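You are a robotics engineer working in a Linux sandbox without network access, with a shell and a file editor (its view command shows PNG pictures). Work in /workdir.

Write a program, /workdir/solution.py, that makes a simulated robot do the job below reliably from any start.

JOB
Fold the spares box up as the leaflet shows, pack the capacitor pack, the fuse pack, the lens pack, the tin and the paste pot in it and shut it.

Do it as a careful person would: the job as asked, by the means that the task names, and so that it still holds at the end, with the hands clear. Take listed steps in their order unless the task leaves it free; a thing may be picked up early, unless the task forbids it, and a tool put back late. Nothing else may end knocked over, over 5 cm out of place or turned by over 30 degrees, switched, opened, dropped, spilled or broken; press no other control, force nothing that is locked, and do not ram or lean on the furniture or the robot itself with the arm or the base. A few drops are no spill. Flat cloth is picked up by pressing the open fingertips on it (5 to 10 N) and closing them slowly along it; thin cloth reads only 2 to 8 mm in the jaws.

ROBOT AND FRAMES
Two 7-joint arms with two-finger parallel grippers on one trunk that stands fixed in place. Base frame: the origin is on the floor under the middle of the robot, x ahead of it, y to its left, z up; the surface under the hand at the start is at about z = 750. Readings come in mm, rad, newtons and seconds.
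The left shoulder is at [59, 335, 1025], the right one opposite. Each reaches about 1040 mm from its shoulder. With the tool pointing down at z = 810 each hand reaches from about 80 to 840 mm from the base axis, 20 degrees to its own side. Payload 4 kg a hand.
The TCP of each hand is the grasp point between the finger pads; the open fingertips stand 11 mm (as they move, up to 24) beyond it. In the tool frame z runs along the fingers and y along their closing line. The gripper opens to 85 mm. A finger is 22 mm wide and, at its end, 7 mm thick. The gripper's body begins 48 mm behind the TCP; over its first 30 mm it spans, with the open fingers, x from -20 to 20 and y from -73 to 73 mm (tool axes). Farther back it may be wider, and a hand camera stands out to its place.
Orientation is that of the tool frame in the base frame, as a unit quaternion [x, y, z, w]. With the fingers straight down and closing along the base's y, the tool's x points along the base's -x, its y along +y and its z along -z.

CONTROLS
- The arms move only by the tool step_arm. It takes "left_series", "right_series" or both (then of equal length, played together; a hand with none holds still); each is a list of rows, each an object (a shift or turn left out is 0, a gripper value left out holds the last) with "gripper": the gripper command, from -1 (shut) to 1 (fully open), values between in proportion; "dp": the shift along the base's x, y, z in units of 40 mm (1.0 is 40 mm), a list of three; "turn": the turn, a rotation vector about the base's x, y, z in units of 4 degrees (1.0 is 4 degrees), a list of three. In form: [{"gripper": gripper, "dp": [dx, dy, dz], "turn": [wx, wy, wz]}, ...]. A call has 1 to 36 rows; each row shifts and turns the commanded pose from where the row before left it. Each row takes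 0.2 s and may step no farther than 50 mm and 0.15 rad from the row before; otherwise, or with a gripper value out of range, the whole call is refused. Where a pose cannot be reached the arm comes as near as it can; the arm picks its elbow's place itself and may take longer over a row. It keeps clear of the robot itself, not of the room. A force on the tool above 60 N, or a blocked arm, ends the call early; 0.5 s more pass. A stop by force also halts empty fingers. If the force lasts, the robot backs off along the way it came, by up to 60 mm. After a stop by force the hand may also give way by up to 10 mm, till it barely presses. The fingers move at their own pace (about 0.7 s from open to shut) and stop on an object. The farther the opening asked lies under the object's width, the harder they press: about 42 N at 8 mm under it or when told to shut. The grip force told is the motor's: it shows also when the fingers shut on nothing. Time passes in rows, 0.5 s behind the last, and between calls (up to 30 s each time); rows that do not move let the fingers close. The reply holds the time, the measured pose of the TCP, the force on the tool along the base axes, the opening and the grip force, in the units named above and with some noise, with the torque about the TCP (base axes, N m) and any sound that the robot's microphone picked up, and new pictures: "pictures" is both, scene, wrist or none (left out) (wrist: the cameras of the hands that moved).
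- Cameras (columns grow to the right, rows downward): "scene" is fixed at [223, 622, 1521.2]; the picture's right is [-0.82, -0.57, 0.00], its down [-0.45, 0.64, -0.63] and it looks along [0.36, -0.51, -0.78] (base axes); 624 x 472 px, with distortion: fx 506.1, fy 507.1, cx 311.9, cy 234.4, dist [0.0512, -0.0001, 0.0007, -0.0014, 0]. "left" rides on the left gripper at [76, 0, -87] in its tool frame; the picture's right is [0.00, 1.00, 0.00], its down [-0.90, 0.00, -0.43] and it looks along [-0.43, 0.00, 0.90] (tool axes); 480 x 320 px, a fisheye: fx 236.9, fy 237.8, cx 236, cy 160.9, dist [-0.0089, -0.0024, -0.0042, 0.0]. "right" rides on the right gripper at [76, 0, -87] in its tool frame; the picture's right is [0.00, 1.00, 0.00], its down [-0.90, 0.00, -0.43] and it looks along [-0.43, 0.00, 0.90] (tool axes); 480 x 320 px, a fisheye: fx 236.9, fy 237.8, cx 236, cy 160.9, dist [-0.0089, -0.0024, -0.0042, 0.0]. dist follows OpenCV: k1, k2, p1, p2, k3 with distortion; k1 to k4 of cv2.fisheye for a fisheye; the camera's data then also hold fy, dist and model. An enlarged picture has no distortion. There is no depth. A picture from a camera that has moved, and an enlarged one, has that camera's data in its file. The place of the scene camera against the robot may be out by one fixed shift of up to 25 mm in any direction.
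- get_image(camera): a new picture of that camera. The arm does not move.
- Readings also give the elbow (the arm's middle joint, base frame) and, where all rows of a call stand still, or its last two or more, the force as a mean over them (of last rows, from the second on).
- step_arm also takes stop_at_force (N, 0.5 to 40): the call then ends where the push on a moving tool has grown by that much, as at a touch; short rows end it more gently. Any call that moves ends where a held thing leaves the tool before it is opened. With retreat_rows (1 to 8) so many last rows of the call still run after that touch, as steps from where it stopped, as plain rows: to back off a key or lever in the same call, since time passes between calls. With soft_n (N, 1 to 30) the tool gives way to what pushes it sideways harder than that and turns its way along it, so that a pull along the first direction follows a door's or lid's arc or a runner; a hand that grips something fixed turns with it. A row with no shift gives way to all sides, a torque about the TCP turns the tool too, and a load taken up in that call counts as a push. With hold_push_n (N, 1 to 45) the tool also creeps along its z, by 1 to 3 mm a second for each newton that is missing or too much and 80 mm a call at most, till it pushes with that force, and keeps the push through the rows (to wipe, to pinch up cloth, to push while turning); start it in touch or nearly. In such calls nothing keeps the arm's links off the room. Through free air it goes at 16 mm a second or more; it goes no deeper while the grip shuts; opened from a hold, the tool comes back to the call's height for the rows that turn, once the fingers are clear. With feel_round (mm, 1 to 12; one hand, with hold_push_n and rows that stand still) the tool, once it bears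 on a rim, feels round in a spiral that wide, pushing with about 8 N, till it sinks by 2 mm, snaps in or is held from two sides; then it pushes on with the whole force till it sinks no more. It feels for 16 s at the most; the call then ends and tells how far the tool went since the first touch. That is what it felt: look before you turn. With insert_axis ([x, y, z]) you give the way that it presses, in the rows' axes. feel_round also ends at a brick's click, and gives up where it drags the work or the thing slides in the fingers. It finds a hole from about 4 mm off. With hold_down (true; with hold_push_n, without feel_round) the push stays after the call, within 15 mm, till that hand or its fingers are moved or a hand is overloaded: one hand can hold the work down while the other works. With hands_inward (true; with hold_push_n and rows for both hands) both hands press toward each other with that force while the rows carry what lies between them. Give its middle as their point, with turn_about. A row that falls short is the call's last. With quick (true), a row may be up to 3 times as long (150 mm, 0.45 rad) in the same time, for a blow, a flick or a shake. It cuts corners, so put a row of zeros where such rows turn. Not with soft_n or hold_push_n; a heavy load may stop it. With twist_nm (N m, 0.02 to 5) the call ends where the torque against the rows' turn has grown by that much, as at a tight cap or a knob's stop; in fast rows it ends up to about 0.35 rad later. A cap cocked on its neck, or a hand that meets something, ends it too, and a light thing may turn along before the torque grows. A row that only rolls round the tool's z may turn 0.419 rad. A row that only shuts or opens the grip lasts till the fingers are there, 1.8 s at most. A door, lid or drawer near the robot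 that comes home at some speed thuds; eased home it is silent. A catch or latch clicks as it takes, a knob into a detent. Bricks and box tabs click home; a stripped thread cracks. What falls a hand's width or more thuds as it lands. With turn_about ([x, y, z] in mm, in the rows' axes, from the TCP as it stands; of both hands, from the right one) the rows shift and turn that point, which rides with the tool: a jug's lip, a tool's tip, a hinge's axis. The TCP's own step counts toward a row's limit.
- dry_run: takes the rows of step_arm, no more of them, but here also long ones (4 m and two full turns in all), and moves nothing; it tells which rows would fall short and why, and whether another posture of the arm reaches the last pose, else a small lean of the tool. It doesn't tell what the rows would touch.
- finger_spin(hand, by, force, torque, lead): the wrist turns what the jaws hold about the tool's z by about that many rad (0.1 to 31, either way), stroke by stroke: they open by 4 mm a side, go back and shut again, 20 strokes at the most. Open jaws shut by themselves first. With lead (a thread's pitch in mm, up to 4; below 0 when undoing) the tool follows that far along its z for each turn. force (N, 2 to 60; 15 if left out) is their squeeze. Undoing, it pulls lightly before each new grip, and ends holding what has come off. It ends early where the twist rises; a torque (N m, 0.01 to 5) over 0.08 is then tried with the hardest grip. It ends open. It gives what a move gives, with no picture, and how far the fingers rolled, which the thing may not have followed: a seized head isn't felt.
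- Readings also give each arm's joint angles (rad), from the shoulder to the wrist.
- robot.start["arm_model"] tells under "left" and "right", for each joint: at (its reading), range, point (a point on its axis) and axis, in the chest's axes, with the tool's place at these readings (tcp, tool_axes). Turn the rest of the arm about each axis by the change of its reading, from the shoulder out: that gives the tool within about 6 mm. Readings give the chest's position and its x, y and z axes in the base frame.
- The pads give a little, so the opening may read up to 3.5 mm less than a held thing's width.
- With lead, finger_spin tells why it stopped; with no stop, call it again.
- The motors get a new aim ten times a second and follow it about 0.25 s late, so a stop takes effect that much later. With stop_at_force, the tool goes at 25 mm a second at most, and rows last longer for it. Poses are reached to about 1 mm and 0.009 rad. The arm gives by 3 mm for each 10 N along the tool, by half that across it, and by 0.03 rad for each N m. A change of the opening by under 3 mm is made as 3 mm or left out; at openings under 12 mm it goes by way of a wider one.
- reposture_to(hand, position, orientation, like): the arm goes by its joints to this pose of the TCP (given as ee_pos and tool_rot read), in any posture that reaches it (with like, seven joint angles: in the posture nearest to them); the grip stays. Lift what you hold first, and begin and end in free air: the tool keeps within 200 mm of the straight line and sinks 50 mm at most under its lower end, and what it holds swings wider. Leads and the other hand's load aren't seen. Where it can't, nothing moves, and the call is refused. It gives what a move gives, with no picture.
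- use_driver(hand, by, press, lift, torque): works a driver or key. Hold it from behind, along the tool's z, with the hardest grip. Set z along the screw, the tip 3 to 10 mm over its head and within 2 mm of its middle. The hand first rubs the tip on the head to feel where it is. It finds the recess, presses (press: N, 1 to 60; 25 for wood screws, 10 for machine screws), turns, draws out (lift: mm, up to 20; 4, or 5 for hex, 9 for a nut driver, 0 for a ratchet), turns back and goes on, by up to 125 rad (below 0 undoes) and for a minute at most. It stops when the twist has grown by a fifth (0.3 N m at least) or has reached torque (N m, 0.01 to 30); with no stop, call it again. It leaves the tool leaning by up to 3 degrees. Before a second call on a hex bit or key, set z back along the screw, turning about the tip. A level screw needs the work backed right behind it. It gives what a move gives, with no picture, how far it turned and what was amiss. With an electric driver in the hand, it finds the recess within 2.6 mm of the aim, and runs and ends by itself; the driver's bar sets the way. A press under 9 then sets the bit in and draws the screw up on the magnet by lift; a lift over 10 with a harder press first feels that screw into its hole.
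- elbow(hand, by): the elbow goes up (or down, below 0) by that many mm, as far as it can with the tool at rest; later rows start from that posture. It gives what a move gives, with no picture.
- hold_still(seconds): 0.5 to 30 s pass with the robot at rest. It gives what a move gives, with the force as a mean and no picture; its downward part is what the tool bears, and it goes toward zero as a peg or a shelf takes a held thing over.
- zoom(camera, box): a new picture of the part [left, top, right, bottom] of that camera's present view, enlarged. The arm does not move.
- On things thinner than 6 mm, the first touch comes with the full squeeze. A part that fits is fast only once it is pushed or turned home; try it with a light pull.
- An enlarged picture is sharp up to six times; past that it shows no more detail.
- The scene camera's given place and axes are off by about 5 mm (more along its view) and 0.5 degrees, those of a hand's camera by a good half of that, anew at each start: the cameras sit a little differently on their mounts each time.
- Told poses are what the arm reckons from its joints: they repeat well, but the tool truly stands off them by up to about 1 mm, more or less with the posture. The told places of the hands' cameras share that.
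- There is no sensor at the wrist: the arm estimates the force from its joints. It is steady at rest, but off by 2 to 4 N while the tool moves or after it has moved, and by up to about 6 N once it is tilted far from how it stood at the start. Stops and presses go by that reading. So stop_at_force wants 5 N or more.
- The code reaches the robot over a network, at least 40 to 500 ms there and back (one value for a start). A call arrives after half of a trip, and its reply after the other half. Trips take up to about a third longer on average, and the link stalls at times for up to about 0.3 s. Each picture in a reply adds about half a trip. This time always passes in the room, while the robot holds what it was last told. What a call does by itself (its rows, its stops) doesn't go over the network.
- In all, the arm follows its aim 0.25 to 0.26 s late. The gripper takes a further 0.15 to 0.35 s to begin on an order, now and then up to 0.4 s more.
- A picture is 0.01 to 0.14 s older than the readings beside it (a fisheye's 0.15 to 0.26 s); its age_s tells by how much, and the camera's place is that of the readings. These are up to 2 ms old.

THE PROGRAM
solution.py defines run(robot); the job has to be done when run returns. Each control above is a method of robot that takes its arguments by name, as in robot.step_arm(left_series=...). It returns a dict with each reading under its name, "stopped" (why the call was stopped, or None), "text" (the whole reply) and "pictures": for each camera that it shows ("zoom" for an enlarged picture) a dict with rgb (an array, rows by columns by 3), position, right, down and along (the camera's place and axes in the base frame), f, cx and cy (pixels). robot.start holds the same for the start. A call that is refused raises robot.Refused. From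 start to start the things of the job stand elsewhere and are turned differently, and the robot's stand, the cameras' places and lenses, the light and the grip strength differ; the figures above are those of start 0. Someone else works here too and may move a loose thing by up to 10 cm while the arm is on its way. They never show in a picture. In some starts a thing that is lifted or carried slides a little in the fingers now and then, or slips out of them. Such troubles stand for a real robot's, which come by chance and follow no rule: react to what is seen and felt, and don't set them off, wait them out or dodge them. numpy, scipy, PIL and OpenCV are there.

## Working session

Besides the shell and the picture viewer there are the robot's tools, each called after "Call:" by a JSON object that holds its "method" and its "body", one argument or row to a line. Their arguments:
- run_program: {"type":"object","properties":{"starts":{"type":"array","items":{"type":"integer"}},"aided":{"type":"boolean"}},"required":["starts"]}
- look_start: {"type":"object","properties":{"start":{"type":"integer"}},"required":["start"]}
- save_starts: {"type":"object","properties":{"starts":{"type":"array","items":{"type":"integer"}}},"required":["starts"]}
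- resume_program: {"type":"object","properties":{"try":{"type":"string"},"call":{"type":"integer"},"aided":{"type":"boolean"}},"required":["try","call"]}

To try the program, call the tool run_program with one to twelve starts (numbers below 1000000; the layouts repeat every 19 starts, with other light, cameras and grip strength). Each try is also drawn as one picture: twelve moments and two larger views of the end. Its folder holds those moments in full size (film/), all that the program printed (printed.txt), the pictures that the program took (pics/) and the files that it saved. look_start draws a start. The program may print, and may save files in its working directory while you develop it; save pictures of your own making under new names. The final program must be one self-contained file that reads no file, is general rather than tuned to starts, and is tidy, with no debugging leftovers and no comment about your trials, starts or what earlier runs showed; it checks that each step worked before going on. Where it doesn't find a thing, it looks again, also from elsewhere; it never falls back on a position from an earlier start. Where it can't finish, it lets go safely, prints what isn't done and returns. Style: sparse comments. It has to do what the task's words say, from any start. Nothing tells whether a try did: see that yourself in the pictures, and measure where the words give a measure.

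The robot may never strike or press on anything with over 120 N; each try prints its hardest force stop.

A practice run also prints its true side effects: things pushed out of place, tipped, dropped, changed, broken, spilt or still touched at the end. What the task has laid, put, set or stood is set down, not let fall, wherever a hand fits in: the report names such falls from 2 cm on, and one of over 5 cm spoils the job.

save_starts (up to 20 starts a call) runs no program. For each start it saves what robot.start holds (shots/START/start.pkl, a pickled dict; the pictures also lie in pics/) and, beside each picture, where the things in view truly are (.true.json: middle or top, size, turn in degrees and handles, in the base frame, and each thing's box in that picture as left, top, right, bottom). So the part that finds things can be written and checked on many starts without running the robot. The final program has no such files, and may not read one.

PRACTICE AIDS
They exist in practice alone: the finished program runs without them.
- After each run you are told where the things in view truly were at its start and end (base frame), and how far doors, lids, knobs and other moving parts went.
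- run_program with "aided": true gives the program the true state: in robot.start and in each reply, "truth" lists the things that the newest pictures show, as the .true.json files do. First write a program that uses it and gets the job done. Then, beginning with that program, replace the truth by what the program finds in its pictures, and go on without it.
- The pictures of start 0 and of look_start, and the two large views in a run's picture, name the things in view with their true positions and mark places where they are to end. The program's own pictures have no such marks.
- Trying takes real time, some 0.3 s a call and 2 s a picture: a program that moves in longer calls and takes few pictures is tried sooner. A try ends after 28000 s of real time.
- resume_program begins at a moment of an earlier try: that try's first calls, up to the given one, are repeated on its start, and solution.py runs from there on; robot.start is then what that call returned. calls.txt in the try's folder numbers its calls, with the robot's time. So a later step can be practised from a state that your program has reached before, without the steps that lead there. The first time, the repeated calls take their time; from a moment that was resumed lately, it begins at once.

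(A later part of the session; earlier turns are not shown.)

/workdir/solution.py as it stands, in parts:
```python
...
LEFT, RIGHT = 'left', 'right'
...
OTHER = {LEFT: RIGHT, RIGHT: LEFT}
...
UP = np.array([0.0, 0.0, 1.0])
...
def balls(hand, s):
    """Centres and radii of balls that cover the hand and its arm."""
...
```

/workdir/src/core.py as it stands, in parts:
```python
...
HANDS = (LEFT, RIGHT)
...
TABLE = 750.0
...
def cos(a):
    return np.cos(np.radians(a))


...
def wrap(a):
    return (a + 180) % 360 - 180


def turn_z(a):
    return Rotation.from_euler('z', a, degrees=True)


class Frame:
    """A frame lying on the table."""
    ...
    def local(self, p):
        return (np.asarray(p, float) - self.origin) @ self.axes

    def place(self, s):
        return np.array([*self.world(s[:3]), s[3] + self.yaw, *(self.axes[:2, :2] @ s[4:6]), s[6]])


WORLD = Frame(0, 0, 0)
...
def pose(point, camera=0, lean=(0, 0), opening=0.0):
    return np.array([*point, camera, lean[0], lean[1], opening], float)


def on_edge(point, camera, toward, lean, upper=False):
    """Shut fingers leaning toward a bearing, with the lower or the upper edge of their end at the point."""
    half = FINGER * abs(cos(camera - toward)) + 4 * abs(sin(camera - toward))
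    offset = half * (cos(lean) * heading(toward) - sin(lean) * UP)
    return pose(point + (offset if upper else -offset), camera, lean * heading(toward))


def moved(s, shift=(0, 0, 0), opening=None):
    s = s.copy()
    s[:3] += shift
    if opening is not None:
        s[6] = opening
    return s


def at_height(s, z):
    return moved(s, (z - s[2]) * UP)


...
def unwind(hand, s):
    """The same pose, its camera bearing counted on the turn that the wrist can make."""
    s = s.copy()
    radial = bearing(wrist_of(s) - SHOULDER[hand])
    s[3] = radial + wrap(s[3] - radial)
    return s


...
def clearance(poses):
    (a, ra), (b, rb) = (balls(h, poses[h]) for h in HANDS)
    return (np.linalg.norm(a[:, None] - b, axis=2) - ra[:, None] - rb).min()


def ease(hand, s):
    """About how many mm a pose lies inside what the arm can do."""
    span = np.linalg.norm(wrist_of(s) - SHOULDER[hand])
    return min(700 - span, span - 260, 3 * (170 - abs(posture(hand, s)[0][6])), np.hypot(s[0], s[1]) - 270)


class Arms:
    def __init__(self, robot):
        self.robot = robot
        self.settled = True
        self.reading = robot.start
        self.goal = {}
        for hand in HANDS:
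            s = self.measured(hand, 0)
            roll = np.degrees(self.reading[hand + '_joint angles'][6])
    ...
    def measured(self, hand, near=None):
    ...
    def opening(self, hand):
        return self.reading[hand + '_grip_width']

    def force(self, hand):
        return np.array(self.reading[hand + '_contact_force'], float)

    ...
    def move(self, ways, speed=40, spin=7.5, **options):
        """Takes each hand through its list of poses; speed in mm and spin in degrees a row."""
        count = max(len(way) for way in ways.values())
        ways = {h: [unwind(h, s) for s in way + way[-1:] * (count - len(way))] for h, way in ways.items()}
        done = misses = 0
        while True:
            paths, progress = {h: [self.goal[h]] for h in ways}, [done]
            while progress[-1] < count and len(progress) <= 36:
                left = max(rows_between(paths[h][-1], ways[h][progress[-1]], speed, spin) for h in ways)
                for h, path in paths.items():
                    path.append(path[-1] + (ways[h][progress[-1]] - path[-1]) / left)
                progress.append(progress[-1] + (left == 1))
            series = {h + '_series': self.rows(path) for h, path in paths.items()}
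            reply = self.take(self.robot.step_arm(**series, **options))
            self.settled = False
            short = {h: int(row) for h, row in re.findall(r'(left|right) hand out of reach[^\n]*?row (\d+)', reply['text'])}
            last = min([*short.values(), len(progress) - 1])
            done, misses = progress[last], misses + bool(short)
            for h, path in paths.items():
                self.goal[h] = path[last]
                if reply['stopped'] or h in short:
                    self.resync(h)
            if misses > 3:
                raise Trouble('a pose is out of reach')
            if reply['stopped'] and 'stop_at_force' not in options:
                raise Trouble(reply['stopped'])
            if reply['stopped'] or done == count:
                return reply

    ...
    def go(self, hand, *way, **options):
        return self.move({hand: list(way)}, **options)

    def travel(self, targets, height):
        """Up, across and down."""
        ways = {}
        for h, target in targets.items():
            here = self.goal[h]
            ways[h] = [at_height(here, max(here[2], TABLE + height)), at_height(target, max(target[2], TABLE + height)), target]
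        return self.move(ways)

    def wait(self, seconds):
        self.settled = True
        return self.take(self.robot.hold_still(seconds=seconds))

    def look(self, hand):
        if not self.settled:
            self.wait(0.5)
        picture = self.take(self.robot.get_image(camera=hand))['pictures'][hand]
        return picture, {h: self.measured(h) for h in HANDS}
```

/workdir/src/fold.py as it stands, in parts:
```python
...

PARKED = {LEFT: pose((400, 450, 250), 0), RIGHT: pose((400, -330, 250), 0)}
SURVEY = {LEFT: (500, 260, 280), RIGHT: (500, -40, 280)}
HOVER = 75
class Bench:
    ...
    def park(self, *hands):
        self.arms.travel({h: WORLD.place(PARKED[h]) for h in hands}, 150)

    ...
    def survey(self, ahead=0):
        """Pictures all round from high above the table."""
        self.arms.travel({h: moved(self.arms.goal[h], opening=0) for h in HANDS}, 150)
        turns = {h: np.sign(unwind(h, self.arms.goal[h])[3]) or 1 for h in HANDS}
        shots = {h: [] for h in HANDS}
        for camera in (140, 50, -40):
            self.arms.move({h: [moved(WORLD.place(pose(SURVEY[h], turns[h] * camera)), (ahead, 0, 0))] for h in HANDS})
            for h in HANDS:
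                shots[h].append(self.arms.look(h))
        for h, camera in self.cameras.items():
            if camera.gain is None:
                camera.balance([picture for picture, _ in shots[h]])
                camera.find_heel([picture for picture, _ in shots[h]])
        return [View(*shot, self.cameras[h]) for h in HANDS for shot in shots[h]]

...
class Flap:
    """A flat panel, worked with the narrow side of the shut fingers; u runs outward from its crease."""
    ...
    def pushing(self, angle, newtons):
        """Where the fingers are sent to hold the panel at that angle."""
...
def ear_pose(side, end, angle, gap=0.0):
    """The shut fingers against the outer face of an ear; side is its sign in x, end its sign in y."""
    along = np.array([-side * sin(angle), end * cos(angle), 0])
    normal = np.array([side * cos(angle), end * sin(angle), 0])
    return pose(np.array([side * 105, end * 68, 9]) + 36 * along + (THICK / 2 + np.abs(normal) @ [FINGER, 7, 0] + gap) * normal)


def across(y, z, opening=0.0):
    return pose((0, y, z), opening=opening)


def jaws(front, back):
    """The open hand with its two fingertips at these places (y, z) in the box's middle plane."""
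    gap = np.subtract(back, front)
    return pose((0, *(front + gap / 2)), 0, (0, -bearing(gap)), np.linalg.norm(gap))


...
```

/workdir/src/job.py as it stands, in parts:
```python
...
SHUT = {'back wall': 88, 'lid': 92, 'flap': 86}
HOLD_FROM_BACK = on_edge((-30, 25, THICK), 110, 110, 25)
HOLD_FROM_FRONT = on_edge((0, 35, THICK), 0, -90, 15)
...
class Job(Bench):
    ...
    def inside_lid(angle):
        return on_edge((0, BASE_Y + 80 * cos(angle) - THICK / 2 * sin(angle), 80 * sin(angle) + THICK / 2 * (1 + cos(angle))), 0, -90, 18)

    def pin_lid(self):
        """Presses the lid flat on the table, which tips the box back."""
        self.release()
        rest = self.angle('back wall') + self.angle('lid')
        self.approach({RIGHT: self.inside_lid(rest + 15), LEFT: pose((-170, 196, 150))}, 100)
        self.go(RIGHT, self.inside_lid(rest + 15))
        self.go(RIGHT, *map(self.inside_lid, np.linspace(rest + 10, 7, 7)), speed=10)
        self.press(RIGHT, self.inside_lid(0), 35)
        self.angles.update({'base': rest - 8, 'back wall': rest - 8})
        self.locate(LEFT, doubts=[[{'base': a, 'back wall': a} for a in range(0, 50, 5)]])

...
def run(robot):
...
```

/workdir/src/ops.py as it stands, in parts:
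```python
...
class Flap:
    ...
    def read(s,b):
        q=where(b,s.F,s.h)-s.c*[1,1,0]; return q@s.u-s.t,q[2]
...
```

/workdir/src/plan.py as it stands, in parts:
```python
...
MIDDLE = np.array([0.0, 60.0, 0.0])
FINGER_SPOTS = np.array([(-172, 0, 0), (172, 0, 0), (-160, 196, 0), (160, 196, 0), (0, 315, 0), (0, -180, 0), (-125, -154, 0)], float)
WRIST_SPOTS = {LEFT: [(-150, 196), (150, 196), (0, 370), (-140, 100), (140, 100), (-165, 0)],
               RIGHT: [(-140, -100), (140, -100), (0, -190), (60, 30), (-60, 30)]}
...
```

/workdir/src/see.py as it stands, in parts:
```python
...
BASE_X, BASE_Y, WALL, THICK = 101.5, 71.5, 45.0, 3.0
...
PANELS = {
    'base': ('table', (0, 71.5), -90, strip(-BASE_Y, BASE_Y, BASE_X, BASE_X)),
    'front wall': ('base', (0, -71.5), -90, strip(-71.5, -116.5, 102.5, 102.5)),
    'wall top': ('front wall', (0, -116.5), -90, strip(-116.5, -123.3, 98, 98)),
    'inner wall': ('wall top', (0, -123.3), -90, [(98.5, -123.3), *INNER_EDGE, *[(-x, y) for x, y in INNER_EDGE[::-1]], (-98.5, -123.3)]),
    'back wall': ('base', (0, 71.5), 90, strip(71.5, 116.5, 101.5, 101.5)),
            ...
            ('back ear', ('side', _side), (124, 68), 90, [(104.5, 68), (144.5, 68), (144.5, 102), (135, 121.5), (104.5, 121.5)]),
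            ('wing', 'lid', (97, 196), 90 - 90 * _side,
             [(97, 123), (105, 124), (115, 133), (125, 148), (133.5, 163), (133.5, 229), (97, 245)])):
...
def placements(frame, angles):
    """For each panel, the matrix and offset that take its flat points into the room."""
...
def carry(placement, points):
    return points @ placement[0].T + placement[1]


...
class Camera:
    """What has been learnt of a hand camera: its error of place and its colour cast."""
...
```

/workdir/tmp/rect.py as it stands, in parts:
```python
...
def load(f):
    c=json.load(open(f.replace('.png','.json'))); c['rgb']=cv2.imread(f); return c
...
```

```bash
cd /workdir; cat > src/dev.py <<'E'


# ======== DEV ========
import pickle, time as _time, traceback
np.set_printoptions(precision=1,suppress=True,linewidth=250)
TRUTH={}; FRESH=set(); DUMP=[]; STATE={}
LOG=open('log.txt','w'); OUT=open('out.txt','w')
def say(*a):
    t=' '.join(str(x) for x in a); OUT.write(t+'\n'); OUT.flush(); LOG.write('## '+t+'\n'); LOG.flush()
def _name(n):
    n=n.replace('spares box ','').replace('lid wing','wing').replace('lid flap','flap'); w=n.split(' ',1)
    return (w[1],-1 if w[0]=='left' else 1) if w[0] in('left','right') else n
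def _sh(n): return ''.join(x[0] for x in n.split()) if isinstance(n,str) else ''.join(x[0] for x in n[0].split())+'-+'[n[1]>0]
def _note(r):
    if r.get('pictures'):
        for t in r.get('truth') or []: TRUTH[_name(t['name'])]=t; FRESH.add(_name(t['name']))
_take=Arms.take
def _take2(self,r):
    _take(self,r); _note(r); STATE['calls']=STATE.get('calls',0)+1
    extra=[l for l in r['text'].split('\n') if not re.match(r'(time|left_|right_|chest|stops so|(left|right) joints allow)',l) and 'changed by as much' not in l and 'picture' not in l.lower() and l!='taken']
    if extra: say('  note c%d t%.0f:'%(STATE['calls'],self.reading['time']),extra)
    J=STATE.get('job'); F=J.frame if J else WORLD
    LOG.write('c%d t%.1f '%(STATE['calls'],self.reading['time'])+' | '.join('%s w%.1f F%s j%s'%(F.local(self.measured(h)[:3]),self.opening(h),self.force(h)@F.axes,np.round(np.degrees(self.reading[h+'_joint angles'])).astype(int)) for h in HANDS)+'\n'); LOG.flush()
    return r
Arms.take=_take2
def true_frame():
    a,b=[],[]
    for n in FRESH:
        if n=='spares box': a.append((0,0)); b.append(TRUTH[n]['centre'][:2])
        elif n in PANELS and PANELS[n][0]=='base': a.append(PANELS[n][1]); b.append(TRUTH[n]['pivot'][:2])
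    if 'spares box' not in FRESH: return None
    t=TRUTH['spares box']; a,b=np.array(a,float),np.array(b,float); A,B=a-a.mean(0),b-b.mean(0); yaw=t['yaw']
    if t['tilt']>3:
        c=np.array(t['centre'][:2])-turn_z(yaw).apply([0,71.5*(1-cos(t['tilt']))+0,0])[:2]
        return Frame(*c,yaw)
    if len(a)>2: yaw+=np.clip(wrap(np.degrees(np.arctan2((A[:,0]*B[:,1]-A[:,1]*B[:,0]).sum(),(A*B).sum()))-yaw),-.5,.5)
    return Frame(*(b.mean(0)-turn_z(yaw).apply([*a.mean(0),0])[:2]),yaw)
def true_angles():
    d={n:TRUTH[n]['now'] for n in TRUTH if 'now' in TRUTH[n]}
    if 'spares box' in TRUTH and TRUTH['spares box']['tilt']>3: d['base']=TRUTH['spares box']['tilt']
    return d
_fit=fit
def fit(*a,**k):
    r=_fit(*a,**k); STATE.setdefault('shares',[]).append(r[2]); return r
_alook=Arms.look
def _alook2(self,hand):
    p,poses=_alook(self,hand)
    STATE.setdefault('shots',[]).append((hand,STATE['calls'],{k:v for k,v in p.items() if k!='rgb'},poses)); return p,poses
Arms.look=_alook2
def _wrap_look(name):
    old=getattr(Bench,name)
    def new(self,*a,**k):
        FRESH.clear(); STATE['shares']=[]; STATE['shots']=[]; prior=(self.frame,dict(self.angles)); t0=_time.process_time()
        try: return old(self,*a,**k)
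        finally:
            T=true_frame(); ta=true_angles()
            err='err %s %.1f'%(T.local(self.frame.origin)[:2],wrap(self.frame.yaw-T.yaw)) if T else ''
            mv='mv %s %.1f'%(prior[0].local(self.frame.origin)[:2],wrap(self.frame.yaw-prior[0].yaw))
            an=' '.join('%s %.0f%s'%(_sh(n),self.angles.get(n,0),'/%.0f'%ta[n] if n in ta and (n in FRESH or n=='base') else '') for n in PANELS if abs(self.angles.get(n,0)-STATE.get('shown',{}).get(n,0))>4 or (n in FRESH and n in ta and abs(ta[n]-self.angles.get(n,0))>5))
            STATE['shown']=dict(self.angles)
            say('   #%d c%d %s q%s %s %s %s (%.1fs)'%(len(DUMP),STATE.get('calls',0),''.join(s[0][0] for s in STATE['shots'])[:3],','.join('%.2f'%q for q in STATE['shares']),mv,err,an,_time.process_time()-t0))
            fr=lambda F:F and (*F.origin[:2],F.yaw)
            DUMP.append(dict(step=STATE.get('step'),shots=STATE['shots'],prior=(fr(prior[0]),prior[1]),post=(fr(self.frame),dict(self.angles)),true=(fr(T),ta),holder=self.holder,doubts=k.get('doubts'),
                truth={n:TRUTH[n] for n in FRESH},cams={h:dict(vars(c)) for h,c in self.cameras.items()}))
            pickle.dump(DUMP,open('looks.pkl','wb'))
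    setattr(Bench,name,new)
for _n in ('locate','find_box'): _wrap_look(_n)
_move=Arms.move
def _move2(self,ways,*a,**k):
    n=max(len(w) for w in ways.values()); prev=dict(self.goal); worst=(1e9,); reach=(1e9,)
    for i in range(n):
        nxt={h:(unwind(h,ways[h][min(i,len(ways[h])-1)]) if h in ways else prev[h]) for h in HANDS}
        far=max(np.abs(nxt[h]-prev[h])[:6].max() for h in HANDS)
        for t in np.linspace(0,1,int(far/25)+2)[1:] if far>8 or i==n-1 else ():
            ps={h:prev[h]+t*(nxt[h]-prev[h]) for h in HANDS}
            worst=min(worst,(clearance(ps),i)); reach=min(reach,*[(ease(h,ps[h]),h,i) for h in ways])
        if far>8: prev=nxt
    if worst[0]<STATE.get('cl',3): say('  CLEAR %.0f at %d of %d'%(*worst,n),traceback.extract_stack()[-4].name,traceback.extract_stack()[-4].lineno)
    if reach[0]<STATE.get('cl',3): say('  EASE %.0f %s at %d of %d'%(*reach,n),traceback.extract_stack()[-4].name,traceback.extract_stack()[-4].lineno)
    return _move(self,ways,*a,**k)
Arms.move=_move2
_persist=Job.persist
def _persist2(self,step):
    STATE['job']=self
    nm=step.func.__name__+str(step.args) if isinstance(step,partial) else step.__name__; STATE['step']=nm
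    def logged():
        say('%s c%d t%.0f at %s %.0f'%(nm,STATE.get('calls',0),self.arms.reading['time'],self.frame.origin[:2].round(),self.frame.yaw))
        pickle.dump({k:v for k,v in vars(self).items() if k in('room','far')},open('room.pkl','wb'))
        try: step()
        except Trouble as e:
            say('  TROUBLE c%d:'%STATE.get('calls',0),str(e)[:150]); raise
    return _persist(self,logged)
Job.persist=_persist2
E
cat > mk.sh <<'E'
#!/bin/bash
# mk.sh [final] [extra files]
cd /workdir; F="src/core.py src/see.py src/plan.py src/things.py src/fold.py src/job.py"
if [ "$1" = final ]; then cat $F > solution.py; else cat $F src/dev.py "$@" > solution.py; fi
python3 -m py_compile solution.py
E
touch src/things.py
cat > tmp/mock.py <<'E'
import sys,os,json,glob,pickle
os.makedirs('/workdir/tmp/m',exist_ok=True); os.chdir('/workdir/tmp/m'); sys.path.insert(0,'/workdir')
import solution as S, numpy as np, cv2
from scipy.spatial.transform import Rotation as R
class Mock:
    def __init__(s,start):
        s.start=start; s.r={k:v for k,v in start.items() if k!='pictures'}; s.r['text']=''; s.r['stopped']=None
    def step_arm(s,**k):
        s.r=dict(s.r)
        for h in S.HANDS:
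            rows=k.get(h+'_series',[])
            for row in rows:
                assert np.linalg.norm(row['dp'])*40<=50 and np.linalg.norm(row['turn'])*4<=8.59,row
                s.r[h+'_ee_pos']=np.array(s.r[h+'_ee_pos'])+40*np.array(row['dp'])
                s.r[h+'_tool_rot']=(R.from_rotvec(np.radians(4*np.array(row['turn'])))*R.from_quat(s.r[h+'_tool_rot'])).as_quat()
                s.r[h+'_grip_width']=max(1.0,(row['gripper']+1)*42.5)
            if rows: n=len(rows)
        s.r['time']+=0.2*n+0.8; return s.r
    def hold_still(s,seconds): s.r['time']+=seconds; return s.r
def setup(n):
    T={}
    for f in glob.glob(f'/workdir/shots/{n}/pics/*.true.json'):
        for t in json.load(open(f))['things']: T[t['name']]=t
    rooms=sorted(f for f in glob.glob('/workdir/runs/*/room.pkl') if int(f.split('start')[1].split('/')[0])%19==n)
    def find(self):
        b=T['spares box']; self.frame=S.Frame(*b['centre'][:2],b['yaw'])
        turns={h:np.sign(S.unwind(h,self.arms.goal[h])[3]) or 1 for h in S.HANDS}
        self.arms.travel({h: S.moved(self.arms.goal[h], opening=0) for h in S.HANDS}, 150)
        for c in (140,50,-40): self.arms.move({h:[S.WORLD.place(S.pose(S.SURVEY[h],turns[h]*c))] for h in S.HANDS})
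        d=pickle.load(open(rooms[-1],'rb')) if rooms else {}
        if d.get('room') is not None: self.room,self.far=d['room'],d['far']; return
        X,Y=np.meshgrid(S.MAP_X,S.MAP_Y,indexing='ij'); self.far=700
        self.room=np.minimum(np.minimum(X-260,730-X),np.min([np.hypot(X-T[k]['centre'][0],Y-T[k]['centre'][1])-45 for k in ('tin','capacitor pack','fuse pack','lens pack','paste pot')],axis=0))
    S.Job.find_box=find; find.__name__='find_box'
    S.Job.locate=lambda self,*a,**k:None
    def press(self,hand,target,n): self.go(hand,S.moved(target,10*S.UP),target); self.holder=hand
    S.Job.press=press
    return Mock(pickle.load(open(f'/workdir/shots/{n}/start.pkl','rb')))
if __name__=='__main__':
  for n in map(int,sys.argv[1:]):
    lines=[]; S.say=lambda *a:lines.append(' '.join(map(str,a))); S.STATE['cl']=int(os.environ.get('CL',3))
    m=setup(n); S.run(m); step=''
    print('==',n,'t%.0f'%m.r['time'],[l.split(' at ')[1] for l in lines if l.startswith('fold_ear')][:1])
    for l in lines:
        if not l.startswith(' '): step=l.split(' c')[0]
        else: print('  ',step,l)
E
./mk.sh; python3 tmp/mock.py 9 11 2
```

```text
== 9 t360 ['[470.  80.] -10']
   find_box   EASE -6 right at 2 of 3 logged 1211
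   find_box   note c1 t1: ['']
   find_box   EASE -15 right at 0 of 1 persist 1104
   find_box   note c2 t4: ['']
   find_box   note c3 t7: ['']
   find_box   note c4 t10: ['']
   raise_side   note c5 t17: ['']
   raise_side   note c6 t18: ['']
   raise_side   note c7 t19: ['']
   raise_side   note c8 t21: ['']
   raise_side   note c9 t23: ['']
   raise_side   note c10 t26: ['']
   raise_side   note c11 t28: ['']
   raise_side   note c12 t32: ['']
   raise_side   note c13 t33: ['']
   raise_side   note c14 t34: ['']
   raise_side   note c15 t40: ['']
   raise_side   note c16 t43: ['']
   slide_to_site   note c17 t44: ['']
   slide_to_site   note c18 t52: ['']
   slide_to_site   note c19 t56: ['']
   slide_to_site   note c20 t57: ['']
   slide_to_site   note c21 t58: ['']
   slide_to_site   note c22 t63: ['']
   slide_to_site   note c23 t66: ['']
   raise_side   note c24 t72: ['']
   raise_side   note c25 t73: ['']
   raise_side   note c26 t75: ['']
   raise_side   note c27 t76: ['']
   raise_side   note c28 t78: ['']
   raise_side   note c29 t81: ['']
   raise_side   note c30 t83: ['']
   raise_side   note c31 t88: ['']
   raise_side   note c32 t89: ['']
   raise_side   note c33 t90: ['']
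   raise_side   note c34 t96: ['']
   raise_side   note c35 t98: ['']
   fold_ear(1, -1)   CLEAR -4 at 1 of 3 approach 690
   fold_ear(1, -1)   note c36 t104: ['']
   fold_ear(1, -1)   note c37 t106: ['']
   fold_ear(1, -1)   CLEAR -9 at 15 of 16 fold_ear 935
   fold_ear(1, -1)   note c38 t110: ['']
   fold_ear(1, -1)   note c39 t112: ['']
   fold_ear(-1, -1)   note c40 t115: ['']
   fold_ear(-1, -1)   note c41 t116: ['']
   fold_ear(-1, -1)   note c42 t120: ['']
   fold_ear(-1, -1)   note c43 t123: ['']
   lift_front   note c44 t124: ['']
   lift_front   note c45 t125: ['']
   lift_front   note c46 t127: ['']
   lift_front   note c47 t129: ['']
   lift_front   note c48 t133: ['']
   lift_front   note c49 t136: ['']
   lift_front   note c50 t138: ['']
   curl_front   note c51 t141: ['']
   curl_front   note c52 t142: ['']
   curl_front   note c53 t144: ['']
   curl_front   note c54 t145: ['']
   curl_front   note c55 t148: ['']
   curl_front   note c56 t149: ['']
   curl_front   note c57 t150: ['']
   curl_front   note c58 t153: ['']
   curl_front   note c59 t157: ['']
   curl_front   note c60 t162: ['']
   curl_front   note c61 t164: ['']
   curl_front   note c62 t166: ['']
   curl_front   note c63 t167: ['']
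   lock_front   note c64 t169: ['']
   lock_front   note c65 t171: ['']
   lock_front   note c66 t173: ['']
   lock_front   note c67 t175: ['']
   lock_front   note c68 t177: ['']
   lock_front   note c69 t179: ['']
   lock_front   note c70 t181: ['']
   lock_front   note c71 t183: ['']
   lock_front   note c72 t184: ['']
   lock_front   note c73 t186: ['']
   lock_front   note c74 t187: ['']
   lock_front   note c75 t190: ['']
   lock_front   note c76 t192: ['']
   fold_ear(-1, 1)   note c77 t193: ['']
   fold_ear(-1, 1)   note c78 t194: ['']
   fold_ear(-1, 1)   note c79 t198: ['']
   fold_ear(-1, 1)   note c80 t201: ['']
   fold_ear(1, 1)   note c81 t203: ['']
   fold_ear(1, 1)   note c82 t205: ['']
   fold_ear(1, 1)   note c83 t209: ['']
   fold_ear(1, 1)   note c84 t211: ['']
   lift_back   note c85 t213: ['']
   lift_back   note c86 t215: ['']
   lift_back   note c87 t217: ['']
   lift_back   note c88 t218: ['']
   lift_back   note c89 t219: ['']
   lift_back   note c90 t221: ['']
   lift_back   note c91 t225: ['']
   lift_back   note c92 t228: ['']
   lift_back   note c93 t231: ['']
   lift_back   note c94 t233: ['']
   fold_tuck(('wing', -1),)   note c95 t234: ['']
   fold_tuck(('wing', -1),)   note c96 t236: ['']
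   fold_tuck(('wing', -1),)   note c97 t237: ['']
   fold_tuck(('wing', -1),)   note c98 t240: ['']
   fold_tuck(('wing', -1),)   note c99 t241: ['']
   fold_tuck(('wing', -1),)   note c100 t243: ['']
   fold_tuck(('wing', -1),)   note c101 t244: ['']
   fold_tuck(('wing', -1),)   note c102 t246: ['']
   fold_tuck(('wing', -1),)   note c103 t247: ['']
   fold_tuck(('wing', -1),)   note c104 t251: ['']
   fold_tuck(('wing', -1),)   note c105 t253: ['']
   fold_tuck(('wing', -1),)   CLEAR -11 at 16 of 17 fold_tuck 1045
   fold_tuck(('wing', -1),)   note c106 t257: ['']
   fold_tuck(('wing', -1),)   note c107 t262: ['']
   fold_tuck(('wing', -1),)   CLEAR -3 at 1 of 7 ease_off 758
   fold_tuck(('wing', -1),)   note c108 t265: ['']
   fold_tuck(('wing', 1),)   CLEAR -15 at 1 of 3 approach 690
   fold_tuck(('wing', 1),)   note c109 t267: ['']
   fold_tuck(('wing', 1),)   note c110 t269: ['']
   fold_tuck(('wing', 1),)   note c111 t270: ['']
   fold_tuck(('wing', 1),)   note c112 t272: ['']
   fold_tuck(('wing', 1),)   CLEAR 2 at 11 of 12 break_crease 752
   fold_tuck(('wing', 1),)   note c113 t275: ['']
   fold_tuck(('wing', 1),)   note c114 t277: ['']
   fold_tuck(('wing', 1),)   CLEAR -12 at 13 of 17 fold_tuck 1045
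   fold_tuck(('wing', 1),)   note c115 t282: ['']
   fold_tuck(('wing', 1),)   note c116 t287: ['']
   fold_tuck(('wing', 1),)   CLEAR -12 at 1 of 7 ease_off 758
   fold_tuck(('wing', 1),)   note c117 t289: ['']
   fold_tuck('flap',)   note c118 t293: ['']
   fold_tuck('flap',)   note c119 t294: ['']
   fold_tuck('flap',)   note c120 t296: ['']
   fold_tuck('flap',)   note c121 t297: ['']
   fold_tuck('flap',)   note c122 t301: ['']
   fold_tuck('flap',)   note c123 t303: ['']
   fold_tuck('flap',)   note c124 t306: ['']
   fold_tuck('flap',)   note c125 t308: ['']
   unpin_lid   note c126 t310: ['']
   unpin_lid   note c127 t314: ['']
   unpin_lid   note c128 t316: ['']
   shut_lid   note c129 t320: ['']
   shut_lid   note c130 t321: ['']
   shut_lid   note c131 t323: ['']
   shut_lid   note c132 t325: ['']
   shut_lid   note c133 t329: ['']
   shut_lid   note c134 t331: ['']
   shut_lid   note c135 t334: ['']
   shut_lid   note c136 t335: ['']
   shut_lid   note c137 t337: ['']
   shut_lid   note c138 t343: ['']
   shut_lid   note c139 t344: ['']
   shut_lid   note c140 t346: ['']
   shut_lid   note c141 t349: ['']
   shut_lid   note c142 t352: ['']
   shut_lid   note c143 t353: ['']
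   shut_lid   note c144 t355: ['']
   shut_lid   note c145 t356: ['']
   shut_lid   note c146 t360: ['']
== 11 t366 ['[450. 155.] -30']
   find_box   note c147 t1: ['']
   find_box   note c148 t3: ['']
   find_box   note c149 t7: ['']
   find_box   note c150 t10: ['']
   raise_side   note c151 t17: ['']
   raise_side   note c152 t18: ['']
   raise_side   note c153 t19: ['']
   raise_side   note c154 t21: ['']
   raise_side   note c155 t22: ['']
   raise_side   note c156 t26: ['']
   raise_side   note c157 t28: ['']
   raise_side   note c158 t32: ['']
   raise_side   note c159 t33: ['']
   raise_side   note c160 t34: ['']
   raise_side   note c161 t40: ['']
   raise_side   note c162 t43: ['']
   slide_to_site   note c163 t44: ['']
   slide_to_site   note c164 t49: ['']
   slide_to_site   note c165 t53: ['']
   slide_to_site   note c166 t54: ['']
   slide_to_site   note c167 t55: ['']
   slide_to_site   note c168 t60: ['']
   slide_to_site   note c169 t63: ['']
   raise_side   note c170 t71: ['']
   raise_side   note c171 t72: ['']
   raise_side   note c172 t73: ['']
   raise_side   note c173 t75: ['']
   raise_side   note c174 t77: ['']
   raise_side   note c175 t80: ['']
   raise_side   note c176 t82: ['']
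   raise_side   note c177 t86: ['']
   raise_side   note c178 t87: ['']
   raise_side   note c179 t88: ['']
   raise_side   note c180 t94: ['']
   raise_side   note c181 t97: ['']
   fold_ear(1, -1)   note c182 t98: ['']
   fold_ear(1, -1)   CLEAR -29 at 1 of 3 approach 690
   fold_ear(1, -1)   note c183 t106: ['']
   fold_ear(1, -1)   note c184 t107: ['']
   fold_ear(1, -1)   note c185 t109: ['']
   fold_ear(1, -1)   note c186 t110: ['']
   fold_ear(1, -1)   note c187 t114: ['']
   fold_ear(1, -1)   note c188 t117: ['']
   fold_ear(-1, -1)   note c189 t119: ['']
   fold_ear(-1, -1)   note c190 t121: ['']
   fold_ear(-1, -1)   CLEAR -1 at 15 of 16 fold_ear 935
   fold_ear(-1, -1)   note c191 t125: ['']
   fold_ear(-1, -1)   note c192 t127: ['']
   lift_front   note c193 t129: ['']
   lift_front   note c194 t130: ['']
   lift_front   note c195 t132: ['']
   lift_front   note c196 t133: ['']
   lift_front   note c197 t137: ['']
   lift_front   note c198 t141: ['']
   lift_front   note c199 t143: ['']
   curl_front   note c200 t145: ['']
   curl_front   note c201 t147: ['']
   curl_front   note c202 t148: ['']
   curl_front   note c203 t149: ['']
   curl_front   note c204 t152: ['']
   curl_front   note c205 t154: ['']
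   curl_front   note c206 t155: ['']
   curl_front   note c207 t157: ['']
   curl_front   note c208 t162: ['']
   curl_front   note c209 t166: ['']
   curl_front   note c210 t168: ['']
   curl_front   note c211 t171: ['']
   curl_front   note c212 t172: ['']
   lock_front   note c213 t173: ['']
   lock_front   note c214 t176: ['']
   lock_front   note c215 t178: ['']
   lock_front   note c216 t179: ['']
   lock_front   note c217 t182: ['']
   lock_front   note c218 t183: ['']
   lock_front   note c219 t185: ['']
   lock_front   note c220 t187: ['']
   lock_front   note c221 t188: ['']
   lock_front   note c222 t190: ['']
   lock_front   note c223 t191: ['']
   lock_front   note c224 t196: ['']
   lock_front   note c225 t197: ['']
   fold_ear(-1, 1)   note c226 t199: ['']
   fold_ear(-1, 1)   note c227 t200: ['']
   fold_ear(-1, 1)   note c228 t204: ['']
   fold_ear(-1, 1)   note c229 t207: ['']
   fold_ear(1, 1)   note c230 t209: ['']
   fold_ear(1, 1)   note c231 t211: ['']
   fold_ear(1, 1)   note c232 t215: ['']
   fold_ear(1, 1)   note c233 t217: ['']
   lift_back   note c234 t218: ['']
   lift_back   note c235 t221: ['']
   lift_back   note c236 t222: ['']
   lift_back   note c237 t224: ['']
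   lift_back   note c238 t225: ['']
   lift_back   note c239 t227: ['']
   lift_back   note c240 t230: ['']
   lift_back   note c241 t234: ['']
   lift_back   note c242 t237: ['']
   lift_back   note c243 t239: ['']
   fold_tuck(('wing', -1),)   note c244 t240: ['']
   fold_tuck(('wing', -1),)   note c245 t242: ['']
   fold_tuck(('wing', -1),)   note c246 t243: ['']
   fold_tuck(('wing', -1),)   note c247 t246: ['']
   fold_tuck(('wing', -1),)   note c248 t247: ['']
   fold_tuck(('wing', -1),)   note c249 t249: ['']
   fold_tuck(('wing', -1),)   note c250 t250: ['']
   fold_tuck(('wing', -1),)   note c251 t252: ['']
   fold_tuck(('wing', -1),)   note c252 t253: ['']
   fold_tuck(('wing', -1),)   note c253 t257: ['']
   fold_tuck(('wing', -1),)   note c254 t259: ['']
   fold_tuck(('wing', -1),)   CLEAR -11 at 16 of 17 fold_tuck 1045
   fold_tuck(('wing', -1),)   note c255 t263: ['']
   fold_tuck(('wing', -1),)   note c256 t268: ['']
   fold_tuck(('wing', -1),)   CLEAR -3 at 1 of 7 ease_off 758
   fold_tuck(('wing', -1),)   note c257 t271: ['']
   fold_tuck(('wing', 1),)   CLEAR -13 at 1 of 3 approach 690
   fold_tuck(('wing', 1),)   note c258 t273: ['']
   fold_tuck(('wing', 1),)   note c259 t274: ['']
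   fold_tuck(('wing', 1),)   note c260 t276: ['']
   fold_tuck(('wing', 1),)   note c261 t278: ['']
   fold_tuck(('wing', 1),)   CLEAR 2 at 11 of 12 break_crease 752
   fold_tuck(('wing', 1),)   note c262 t281: ['']
   fold_tuck(('wing', 1),)   note c263 t283: ['']
   fold_tuck(('wing', 1),)   CLEAR -12 at 12 of 17 fold_tuck 1045
   fold_tuck(('wing', 1),)   note c264 t287: ['']
   fold_tuck(('wing', 1),)   note c265 t292: ['']
   fold_tuck(('wing', 1),)   CLEAR -12 at 1 of 7 ease_off 758
   fold_tuck(('wing', 1),)   note c266 t295: ['']
   fold_tuck('flap',)   note c267 t299: ['']
   fold_tuck('flap',)   note c268 t300: ['']
   fold_tuck('flap',)   note c269 t301: ['']
   fold_tuck('flap',)   note c270 t303: ['']
   fold_tuck('flap',)   note c271 t307: ['']
   fold_tuck('flap',)   note c272 t308: ['']
   fold_tuck('flap',)   note c273 t312: ['']
   fold_tuck('flap',)   note c274 t314: ['']
   unpin_lid   note c275 t316: ['']
   unpin_lid   note c276 t320: ['']
   unpin_lid   note c277 t322: ['']
   shut_lid   note c278 t326: ['']
   shut_lid   note c279 t327: ['']
   shut_lid   note c280 t329: ['']
   shut_lid   note c281 t330: ['']
   shut_lid   note c282 t334: ['']
   shut_lid   note c283 t337: ['']
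   shut_lid   note c284 t340: ['']
   shut_lid   note c285 t341: ['']
   shut_lid   note c286 t343: ['']
   shut_lid   note c287 t348: ['']
   shut_lid   note c288 t350: ['']
   shut_lid   note c289 t351: ['']
   shut_lid   note c290 t354: ['']
   shut_lid   note c291 t357: ['']
   shut_lid   note c292 t359: ['']
   shut_lid   note c293 t361: ['']
   shut_lid   note c294 t362: ['']
   shut_lid   note c295 t366: ['']
== 2 t364 ['[470.  80.] -10']
   find_box   note c296 t1: ['']
   find_box   EASE -15 right at 0 of 1 persist 1104
   find_box   note c297 t4: ['']
   find_box   note c298 t7: ['']
   find_box   note c299 t11: ['']
   raise_side   note c300 t16: ['']
   raise_side   note c301 t17: ['']
   raise_side   note c302 t18: ['']
   raise_side   note c303 t20: ['']
   raise_side   note c304 t22: ['']
   raise_side   note c305 t25: ['']
   raise_side   note c306 t27: ['']
   raise_side   note c307 t31: ['']
   raise_side   note c308 t32: ['']
   raise_side   note c309 t33: ['']
   raise_side   note c310 t39: ['']
   raise_side   note c311 t42: ['']
   slide_to_site   note c312 t43: ['']
   slide_to_site   note c313 t48: ['']
   slide_to_site   note c314 t51: ['']
   slide_to_site   note c315 t53: ['']
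   slide_to_site   note c316 t54: ['']
   slide_to_site   note c317 t60: ['']
   slide_to_site   note c318 t63: ['']
   raise_side   note c319 t71: ['']
   raise_side   note c320 t72: ['']
   raise_side   note c321 t73: ['']
   raise_side   note c322 t75: ['']
   raise_side   note c323 t77: ['']
   raise_side   note c324 t80: ['']
   raise_side   note c325 t82: ['']
   raise_side   note c326 t86: ['']
   raise_side   note c327 t87: ['']
   raise_side   note c328 t88: ['']
   raise_side   note c329 t94: ['']
   raise_side   note c330 t97: ['']
   fold_ear(1, -1)   note c331 t98: ['']
   fold_ear(1, -1)   CLEAR -72 at 1 of 3 approach 690
   fold_ear(1, -1)   note c332 t106: ['']
   fold_ear(1, -1)   note c333 t107: ['']
   fold_ear(1, -1)   note c334 t109: ['']
   fold_ear(1, -1)   note c335 t113: ['']
   fold_ear(1, -1)   note c336 t115: ['']
   fold_ear(-1, -1)   note c337 t118: ['']
   fold_ear(-1, -1)   note c338 t119: ['']
   fold_ear(-1, -1)   CLEAR -1 at 15 of 16 fold_ear 935
   fold_ear(-1, -1)   note c339 t123: ['']
   fold_ear(-1, -1)   note c340 t126: ['']
   lift_front   note c341 t127: ['']
   lift_front   note c342 t129: ['']
   lift_front   note c343 t130: ['']
   lift_front   note c344 t132: ['']
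   lift_front   note c345 t136: ['']
   lift_front   note c346 t139: ['']
   lift_front   note c347 t142: ['']
   curl_front   note c348 t144: ['']
   curl_front   note c349 t145: ['']
   curl_front   note c350 t147: ['']
   curl_front   note c351 t148: ['']
   curl_front   note c352 t151: ['']
   curl_front   note c353 t152: ['']
   curl_front   note c354 t153: ['']
   curl_front   note c355 t156: ['']
   curl_front   note c356 t161: ['']
   curl_front   note c357 t165: ['']
   curl_front   note c358 t167: ['']
   curl_front   note c359 t169: ['']
   curl_front   note c360 t171: ['']
   lock_front   note c361 t172: ['']
   lock_front   note c362 t175: ['']
   lock_front   note c363 t176: ['']
   lock_front   note c364 t178: ['']
   lock_front   note c365 t180: ['']
   lock_front   note c366 t182: ['']
   lock_front   note c367 t184: ['']
   lock_front   note c368 t186: ['']
   lock_front   note c369 t187: ['']
   lock_front   note c370 t189: ['']
   lock_front   note c371 t190: ['']
   lock_front   note c372 t195: ['']
   lock_front   note c373 t196: ['']
   fold_ear(-1, 1)   note c374 t197: ['']
   fold_ear(-1, 1)   note c375 t199: ['']
   fold_ear(-1, 1)   note c376 t203: ['']
   fold_ear(-1, 1)   note c377 t205: ['']
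   fold_ear(1, 1)   note c378 t208: ['']
   fold_ear(1, 1)   note c379 t209: ['']
   fold_ear(1, 1)   note c380 t213: ['']
   fold_ear(1, 1)   note c381 t216: ['']
   lift_back   note c382 t217: ['']
   lift_back   note c383 t220: ['']
   lift_back   note c384 t221: ['']
   lift_back   note c385 t222: ['']
   lift_back   note c386 t224: ['']
   lift_back   note c387 t225: ['']
   lift_back   note c388 t229: ['']
   lift_back   note c389 t233: ['']
   lift_back   note c390 t236: ['']
   lift_back   note c391 t237: ['']
   fold_tuck(('wing', -1),)   note c392 t238: ['']
   fold_tuck(('wing', -1),)   note c393 t240: ['']
   fold_tuck(('wing', -1),)   note c394 t241: ['']
   fold_tuck(('wing', -1),)   note c395 t245: ['']
   fold_tuck(('wing', -1),)   note c396 t246: ['']
   fold_tuck(('wing', -1),)   note c397 t247: ['']
   fold_tuck(('wing', -1),)   note c398 t249: ['']
   fold_tuck(('wing', -1),)   note c399 t250: ['']
   fold_tuck(('wing', -1),)   note c400 t252: ['']
   fold_tuck(('wing', -1),)   note c401 t255: ['']
   fold_tuck(('wing', -1),)   note c402 t257: ['']
   fold_tuck(('wing', -1),)   CLEAR -11 at 16 of 17 fold_tuck 1045
   fold_tuck(('wing', -1),)   note c403 t262: ['']
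   fold_tuck(('wing', -1),)   note c404 t267: ['']
   fold_tuck(('wing', -1),)   CLEAR -3 at 1 of 7 ease_off 758
   fold_tuck(('wing', -1),)   note c405 t269: ['']
   fold_tuck(('wing', 1),)   CLEAR -15 at 1 of 3 approach 690
   fold_tuck(('wing', 1),)   note c406 t272: ['']
   fold_tuck(('wing', 1),)   note c407 t273: ['']
   fold_tuck(('wing', 1),)   note c408 t275: ['']
   fold_tuck(('wing', 1),)   note c409 t276: ['']
   fold_tuck(('wing', 1),)   CLEAR 2 at 11 of 12 break_crease 752
   fold_tuck(('wing', 1),)   note c410 t280: ['']
   fold_tuck(('wing', 1),)   note c411 t282: ['']
   fold_tuck(('wing', 1),)   CLEAR -12 at 13 of 17 fold_tuck 1045
   fold_tuck(('wing', 1),)   note c412 t286: ['']
   fold_tuck(('wing', 1),)   note c413 t291: ['']
   fold_tuck(('wing', 1),)   CLEAR -12 at 1 of 7 ease_off 758
   fold_tuck(('wing', 1),)   note c414 t294: ['']
   fold_tuck('flap',)   note c415 t297: ['']
   fold_tuck('flap',)   note c416 t298: ['']
   fold_tuck('flap',)   note c417 t300: ['']
   fold_tuck('flap',)   note c418 t302: ['']
   fold_tuck('flap',)   note c419 t305: ['']
   fold_tuck('flap',)   note c420 t307: ['']
   fold_tuck('flap',)   note c421 t310: ['']
   fold_tuck('flap',)   note c422 t313: ['']
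   unpin_lid   note c423 t315: ['']
   unpin_lid   note c424 t319: ['']
   unpin_lid   note c425 t320: ['']
   shut_lid   note c426 t325: ['']
   shut_lid   note c427 t326: ['']
   shut_lid   note c428 t328: ['']
   shut_lid   note c429 t329: ['']
   shut_lid   note c430 t333: ['']
   shut_lid   note c431 t336: ['']
   shut_lid   note c432 t338: ['']
   shut_lid   note c433 t340: ['']
   shut_lid   note c434 t342: ['']
   shut_lid   note c435 t347: ['']
   shut_lid   note c436 t348: ['']
   shut_lid   note c437 t350: ['']
   shut_lid   note c438 t353: ['']
   shut_lid   note c439 t356: ['']
   shut_lid   note c440 t358: ['']
   shut_lid   note c441 t359: ['']
   shut_lid   note c442 t361: ['']
   shut_lid   note c443 t364: ['']
```

```bash
cd /workdir; sed -i "s/and l!='taken'\]/and l not in('taken','')]/" src/dev.py; ./mk.sh; cat > tmp/h.py <<'E'
import os,sys; os.chdir('/workdir/tmp/m'); sys.path.insert(0,'/workdir')
from solution import *
sites=[Frame(470,80,-10),Frame(450,170,-40),Frame(485,125,-30),Frame(470,60,0)]
def ev(hand,hold,ways):
    return [int(min(clearance({hand:F.place(hold),OTHER[hand]:F.place(s)}) for s in w for F in sites)) for w in ways],int(min(ease(hand,F.place(hold)) for F in sites))
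ways=[[ear_pose(s,-1,a) for a in (120,155)]+[moved(ear_pose(s,-1,65),90*UP)] for s in (1,-1)]+[[pose((s*110,-45,z)) for s in (-1,0,1) for z in (32,75)],[across(-46,47),across(-40,70),across(-50,100),jaws((-71,25),(-42,25))]]
for spot in ((-30,25),(0,25),(0,40),(-20,40)):
  for cam,tw,ln in ((110,110,25),(90,90,25),(90,90,30),(100,100,30)):
    print(spot,cam,tw,ln,ev(LEFT,on_edge((*spot,3),cam,tw,ln),ways))
print()
for y in (196,215):
  fl=[Flap((s*97,y),90-90*s,36.5,0) for s in (-1,1)]
  ways=[[f.pushing(a,4) for a in (20,90,160)] for f in fl]+[[pose((x,y,75)) for x in (-100,-50,0,50,100)],[Flap((0,249.5),90,36.5,90).pushing(105,4)]]
  for s in (80,90):
   for cam,tw,ln in ((0,-90,18),(0,-90,25),(-60,-60,25),(90,-90,25),(-30,-90,25),(0,-90,30)):
    h=on_edge((0,71.5+s,3),cam,tw,ln)
    pl=placements(WORLD,{'base':35,'back wall':35,('side',1):90,('side',-1):90,**LOCKED,('back ear',1):87,('back ear',-1):87,('front ear',1):87,('front ear',-1):87})
    P=np.vstack([carry(pl[n],OUTLINES[n][0]) for n in PANELS if n not in('lid','flap',('wing',1),('wing',-1),'back wall')]+[carry(pl['base'],np.array([(x,y_,3) for x in range(-100,101,20) for y_ in range(-70,71,20)],float))])
    c,r=balls(RIGHT,WORLD.place(h)); c,r=c[:20],r[:20]
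    print(y,s,cam,tw,ln,ev(RIGHT,h,ways),'box',int((np.linalg.norm(c[:,None]-P,axis=2)-r[:,None]).min()))
E
python3 tmp/h.py
```

```text
(-30, 25) 110 110 25 ([61, 0, 18, 20], 101)
(-30, 25) 90 90 25 ([44, 13, 13, 16], 140)
(-30, 25) 90 90 30 ([50, 19, 23, 25], 132)
(-30, 25) 100 100 30 ([59, 12, 26, 29], 106)
(0, 25) 110 110 25 ([39, 8, 6, 9], 129)
(0, 25) 90 90 25 ([25, 25, 7, 10], 169)
(0, 25) 90 90 30 ([31, 31, 18, 21], 161)
(0, 25) 100 100 30 ([39, 22, 18, 21], 135)
(0, 40) 110 110 25 ([50, 21, 21, 24], 124)
(0, 40) 90 90 25 ([37, 37, 22, 25], 165)
(0, 40) 90 90 30 ([43, 43, 33, 36], 158)
(0, 40) 100 100 30 ([50, 36, 33, 36], 132)
(-20, 40) 110 110 25 ([63, 14, 27, 29], 105)
(-20, 40) 90 90 25 ([48, 29, 25, 27], 146)
(-20, 40) 90 90 30 ([55, 35, 35, 38], 139)
(-20, 40) 100 100 30 ([62, 29, 37, 39], 113)

196 80 0 -90 18 ([-10, -9, -19, 34], 7) box 39
196 80 0 -90 25 ([-1, 1, -9, 45], 46) box 35
196 80 -60 -60 25 ([7, -5, -7, 53], 18) box 10
196 80 90 -90 25 ([-44, 7, -40, -7], 39) box 39
196 80 -30 -90 25 ([3, 18, -4, 47], 41) box 16
196 80 0 -90 30 ([6, 10, -2, 54], 72) box 28
196 90 0 -90 18 ([-17, -18, -28, 25], -2) box 42
196 90 0 -90 25 ([-8, -7, -17, 36], 36) box 37
196 90 -60 -60 25 ([-1, -7, -15, 43], 8) box 13
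196 90 90 -90 25 ([-49, 5, -43, -17], 29) box 45
196 90 -30 -90 25 ([-3, 13, -13, 38], 31) box 20
196 90 0 -90 30 ([-1, 0, -9, 44], 62) box 34
215 80 0 -90 18 ([4, 7, -4, 34], 7) box 39
215 80 0 -90 25 ([15, 20, 5, 45], 46) box 35
215 80 -60 -60 25 ([25, 4, 9, 53], 18) box 10
215 80 90 -90 25 ([-29, 12, -49, -7], 39) box 39
215 80 -30 -90 25 ([18, 25, 9, 47], 41) box 16
215 80 0 -90 30 ([23, 29, 14, 54], 72) box 28
215 90 0 -90 18 ([-3, -1, -11, 25], -2) box 42
215 90 0 -90 25 ([6, 10, -2, 36], 36) box 37
215 90 -60 -60 25 ([16, -1, 0, 43], 8) box 13
215 90 90 -90 25 ([-37, 9, -48, -17], 29) box 45
215 90 -30 -90 25 ([10, 22, 1, 38], 31) box 20
215 90 0 -90 30 ([14, 19, 5, 44], 62) box 34
```

```bash
cd /workdir; python3 - <<'E'
s=open('src/core.py').read()
a=s.index('    def travel(self'); b=s.index('    def wait(self')
s=s[:a]+'''    def travel(self, targets, height):
        """Up, across and down; a hand that would be in the other's way waits at its parking place."""
        def aloft(hand, s):
            return unwind(hand, at_height(s, max(s[2], TABLE + height)))

        best = (-np.inf, None)
        for detour in ((), (LEFT,), (RIGHT,), HANDS):
            ways = {}
            for h, target in targets.items():
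                start, end = aloft(h, self.goal[h]), aloft(h, target)
                middle = [PARKED[h]] * 2 if h in detour else [start, end]
                ways[h] = [start, *middle, end]
            gap = min(10, narrowest({h: ways.get(h, [self.goal[h]] * 4) for h in HANDS}))
            if gap > best[0] + 2:
                best = (gap, ways)
        return self.move({h: [*way, targets[h]] for h, way in best[1].items()})

'''+s[b:]
s=s.replace('''def ease(hand, s):''','''def narrowest(ways):
    """The least clearance while both hands go through their lists of poses."""
    stages = np.array([ways[h] for h in HANDS]).transpose(1, 0, 2)
    return min(clearance(dict(zip(HANDS, a + t * (b - a)))) for a, b in zip(stages, stages[1:])
               for t in np.linspace(0, 1, 2 + int(np.abs(b - a).max() / 30)))


def ease(hand, s):''')
s=s.replace('''class Arms:''','''PARKED = {LEFT: pose((400, 450, TABLE + 250)), RIGHT: pose((400, -330, TABLE + 250))}


class Arms:''')
s=s.replace('''            while progress[-1] < count and len(progress) <= 36:
''','''            while progress[-1] < count and len(progress) <= 36:
''')
open('src/core.py','w').write(s)
s=open('src/fold.py').read()
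s=s.replace("PARKED = {LEFT: pose((400, 450, 250), 0), RIGHT: pose((400, -330, 250), 0)}\n","")
s=s.replace("WORLD.place(PARKED[h])","PARKED[h]")
s=s.replace('''SURVEY = {LEFT: (500, 260, 280), RIGHT: (500, -40, 280)}''','''SURVEY = {LEFT: pose((500, 260, TABLE + 280), -10), RIGHT: pose((500, -40, TABLE + 280), 34)}''')
s=s.replace('''        turns = {h: np.sign(unwind(h, self.arms.goal[h])[3]) or 1 for h in HANDS}
        shots = {h: [] for h in HANDS}
        for camera in (140, 50, -40):
            self.arms.move({h: [moved(WORLD.place(pose(SURVEY[h], turns[h] * camera)), (ahead, 0, 0))] for h in HANDS})
''','''        turns = {h: 1 if self.arms.goal[h][3] > SURVEY[h][3] else -1 for h in HANDS}
        shots = {h: [] for h in HANDS}
        for camera in (120, 0, -120):
            self.arms.travel({h: SURVEY[h] + [ahead, 0, 0, turns[h] * camera, 0, 0, 0] for h in HANDS}, 150)
''')
open('src/fold.py','w').write(s)
s=open('src/job.py').read()
s=s.replace("on_edge((-30, 25, THICK), 110, 110, 25)","on_edge((-20, 27, THICK), 95, 95, 28)")
s=s.replace("THICK / 2 * (1 + cos(angle))), 0, -90, 18)","THICK / 2 * (1 + cos(angle))), -20, -90, 27)")
s=s.replace("(97, 196)","(97, 215)").replace("pose((-170, 196, 150))","pose((-170, 215, 150))")
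open('src/job.py','w').write(s)
s=open('src/see.py').read()
s=s.replace("('wing', 'lid', (97, 196)","('wing', 'lid', (97, 214)")
open('src/see.py','w').write(s)
s=open('src/plan.py').read()
s=s.replace("(-160, 196, 0), (160, 196, 0)","(-160, 214, 0), (160, 214, 0)").replace("(-150, 196), (150, 196)","(-150, 214), (150, 214)")
open('src/plan.py','w').write(s)
s=open('tmp/mock.py').read()
a=s.index("        turns={h"); b=s.index("        d=pickle")
s=s[:a]+'''        self.arms.look=lambda h:({},{}); S.Camera.balance=S.Camera.find_heel=lambda *a:None; S.View=lambda *a:None; self.survey()
'''+s[b:]
s=s.replace("else: print('  ',step,l)","elif 'find_box' not in step or 'EASE' not in l: print('  ',step,l)")
open('tmp/mock.py','w').write(s)
E
./mk.sh; time python3 tmp/mock.py $(seq 0 18) | head -70
```

```text
== 0 t382 ['[455. 130.] -30']
== 1 t387 ['[470.  80.] -10']
== 2 t390 ['[470.  80.] -10']
== 3 t383 ['[460. 120.] -30']
== 4 t387 ['[470. 105.] -25']
== 5 t369 ['[455. 140.] -35']
== 6 t386 ['[455. 145.] -35']
   slide_to_site   CLEAR 3 at 2 of 5 slide_to_site 931
== 7 t383 ['[470.  80.] -10']
== 8 t382 ['[455. 145.] -35']
== 9 t378 ['[470.  80.] -10']
   fold_ear(1, -1)   CLEAR -9 at 15 of 16 fold_ear 953
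== 10 t381 ['[470. 105.] -25']
== 11 t388 ['[450. 155.] -30']
== 12 t376 ['[455. 135.] -35']
== 13 t385 ['[455. 145.] -35']
== 14 t385 ['[470.  80.] -10']
== 15 t380 ['[455. 140.] -35']
== 16 t384 ['[470.  80.] -10']
== 17 t384 ['[475.  -5.] -15']
   fold_ear(-1, -1)   CLEAR -33 at 15 of 16 fold_ear 953
   fold_ear(-1, -1)   CLEAR -32 at 1 of 6 fold_ear 955
   curl_front   CLEAR -24 at 2 of 5 approach 708
   curl_front   CLEAR -23 at 4 of 5 curl_front 980
   curl_front   CLEAR -22 at 0 of 1 curl_front 981
   curl_front   CLEAR -21 at 0 of 1 curl_front 982
   curl_front   CLEAR -26 at 0 of 5 curl_front 980
== 18 t394 ['[470.  80.] -10']
real	1m44.129s
user	1m41.768s
sys	0m1.953s
```

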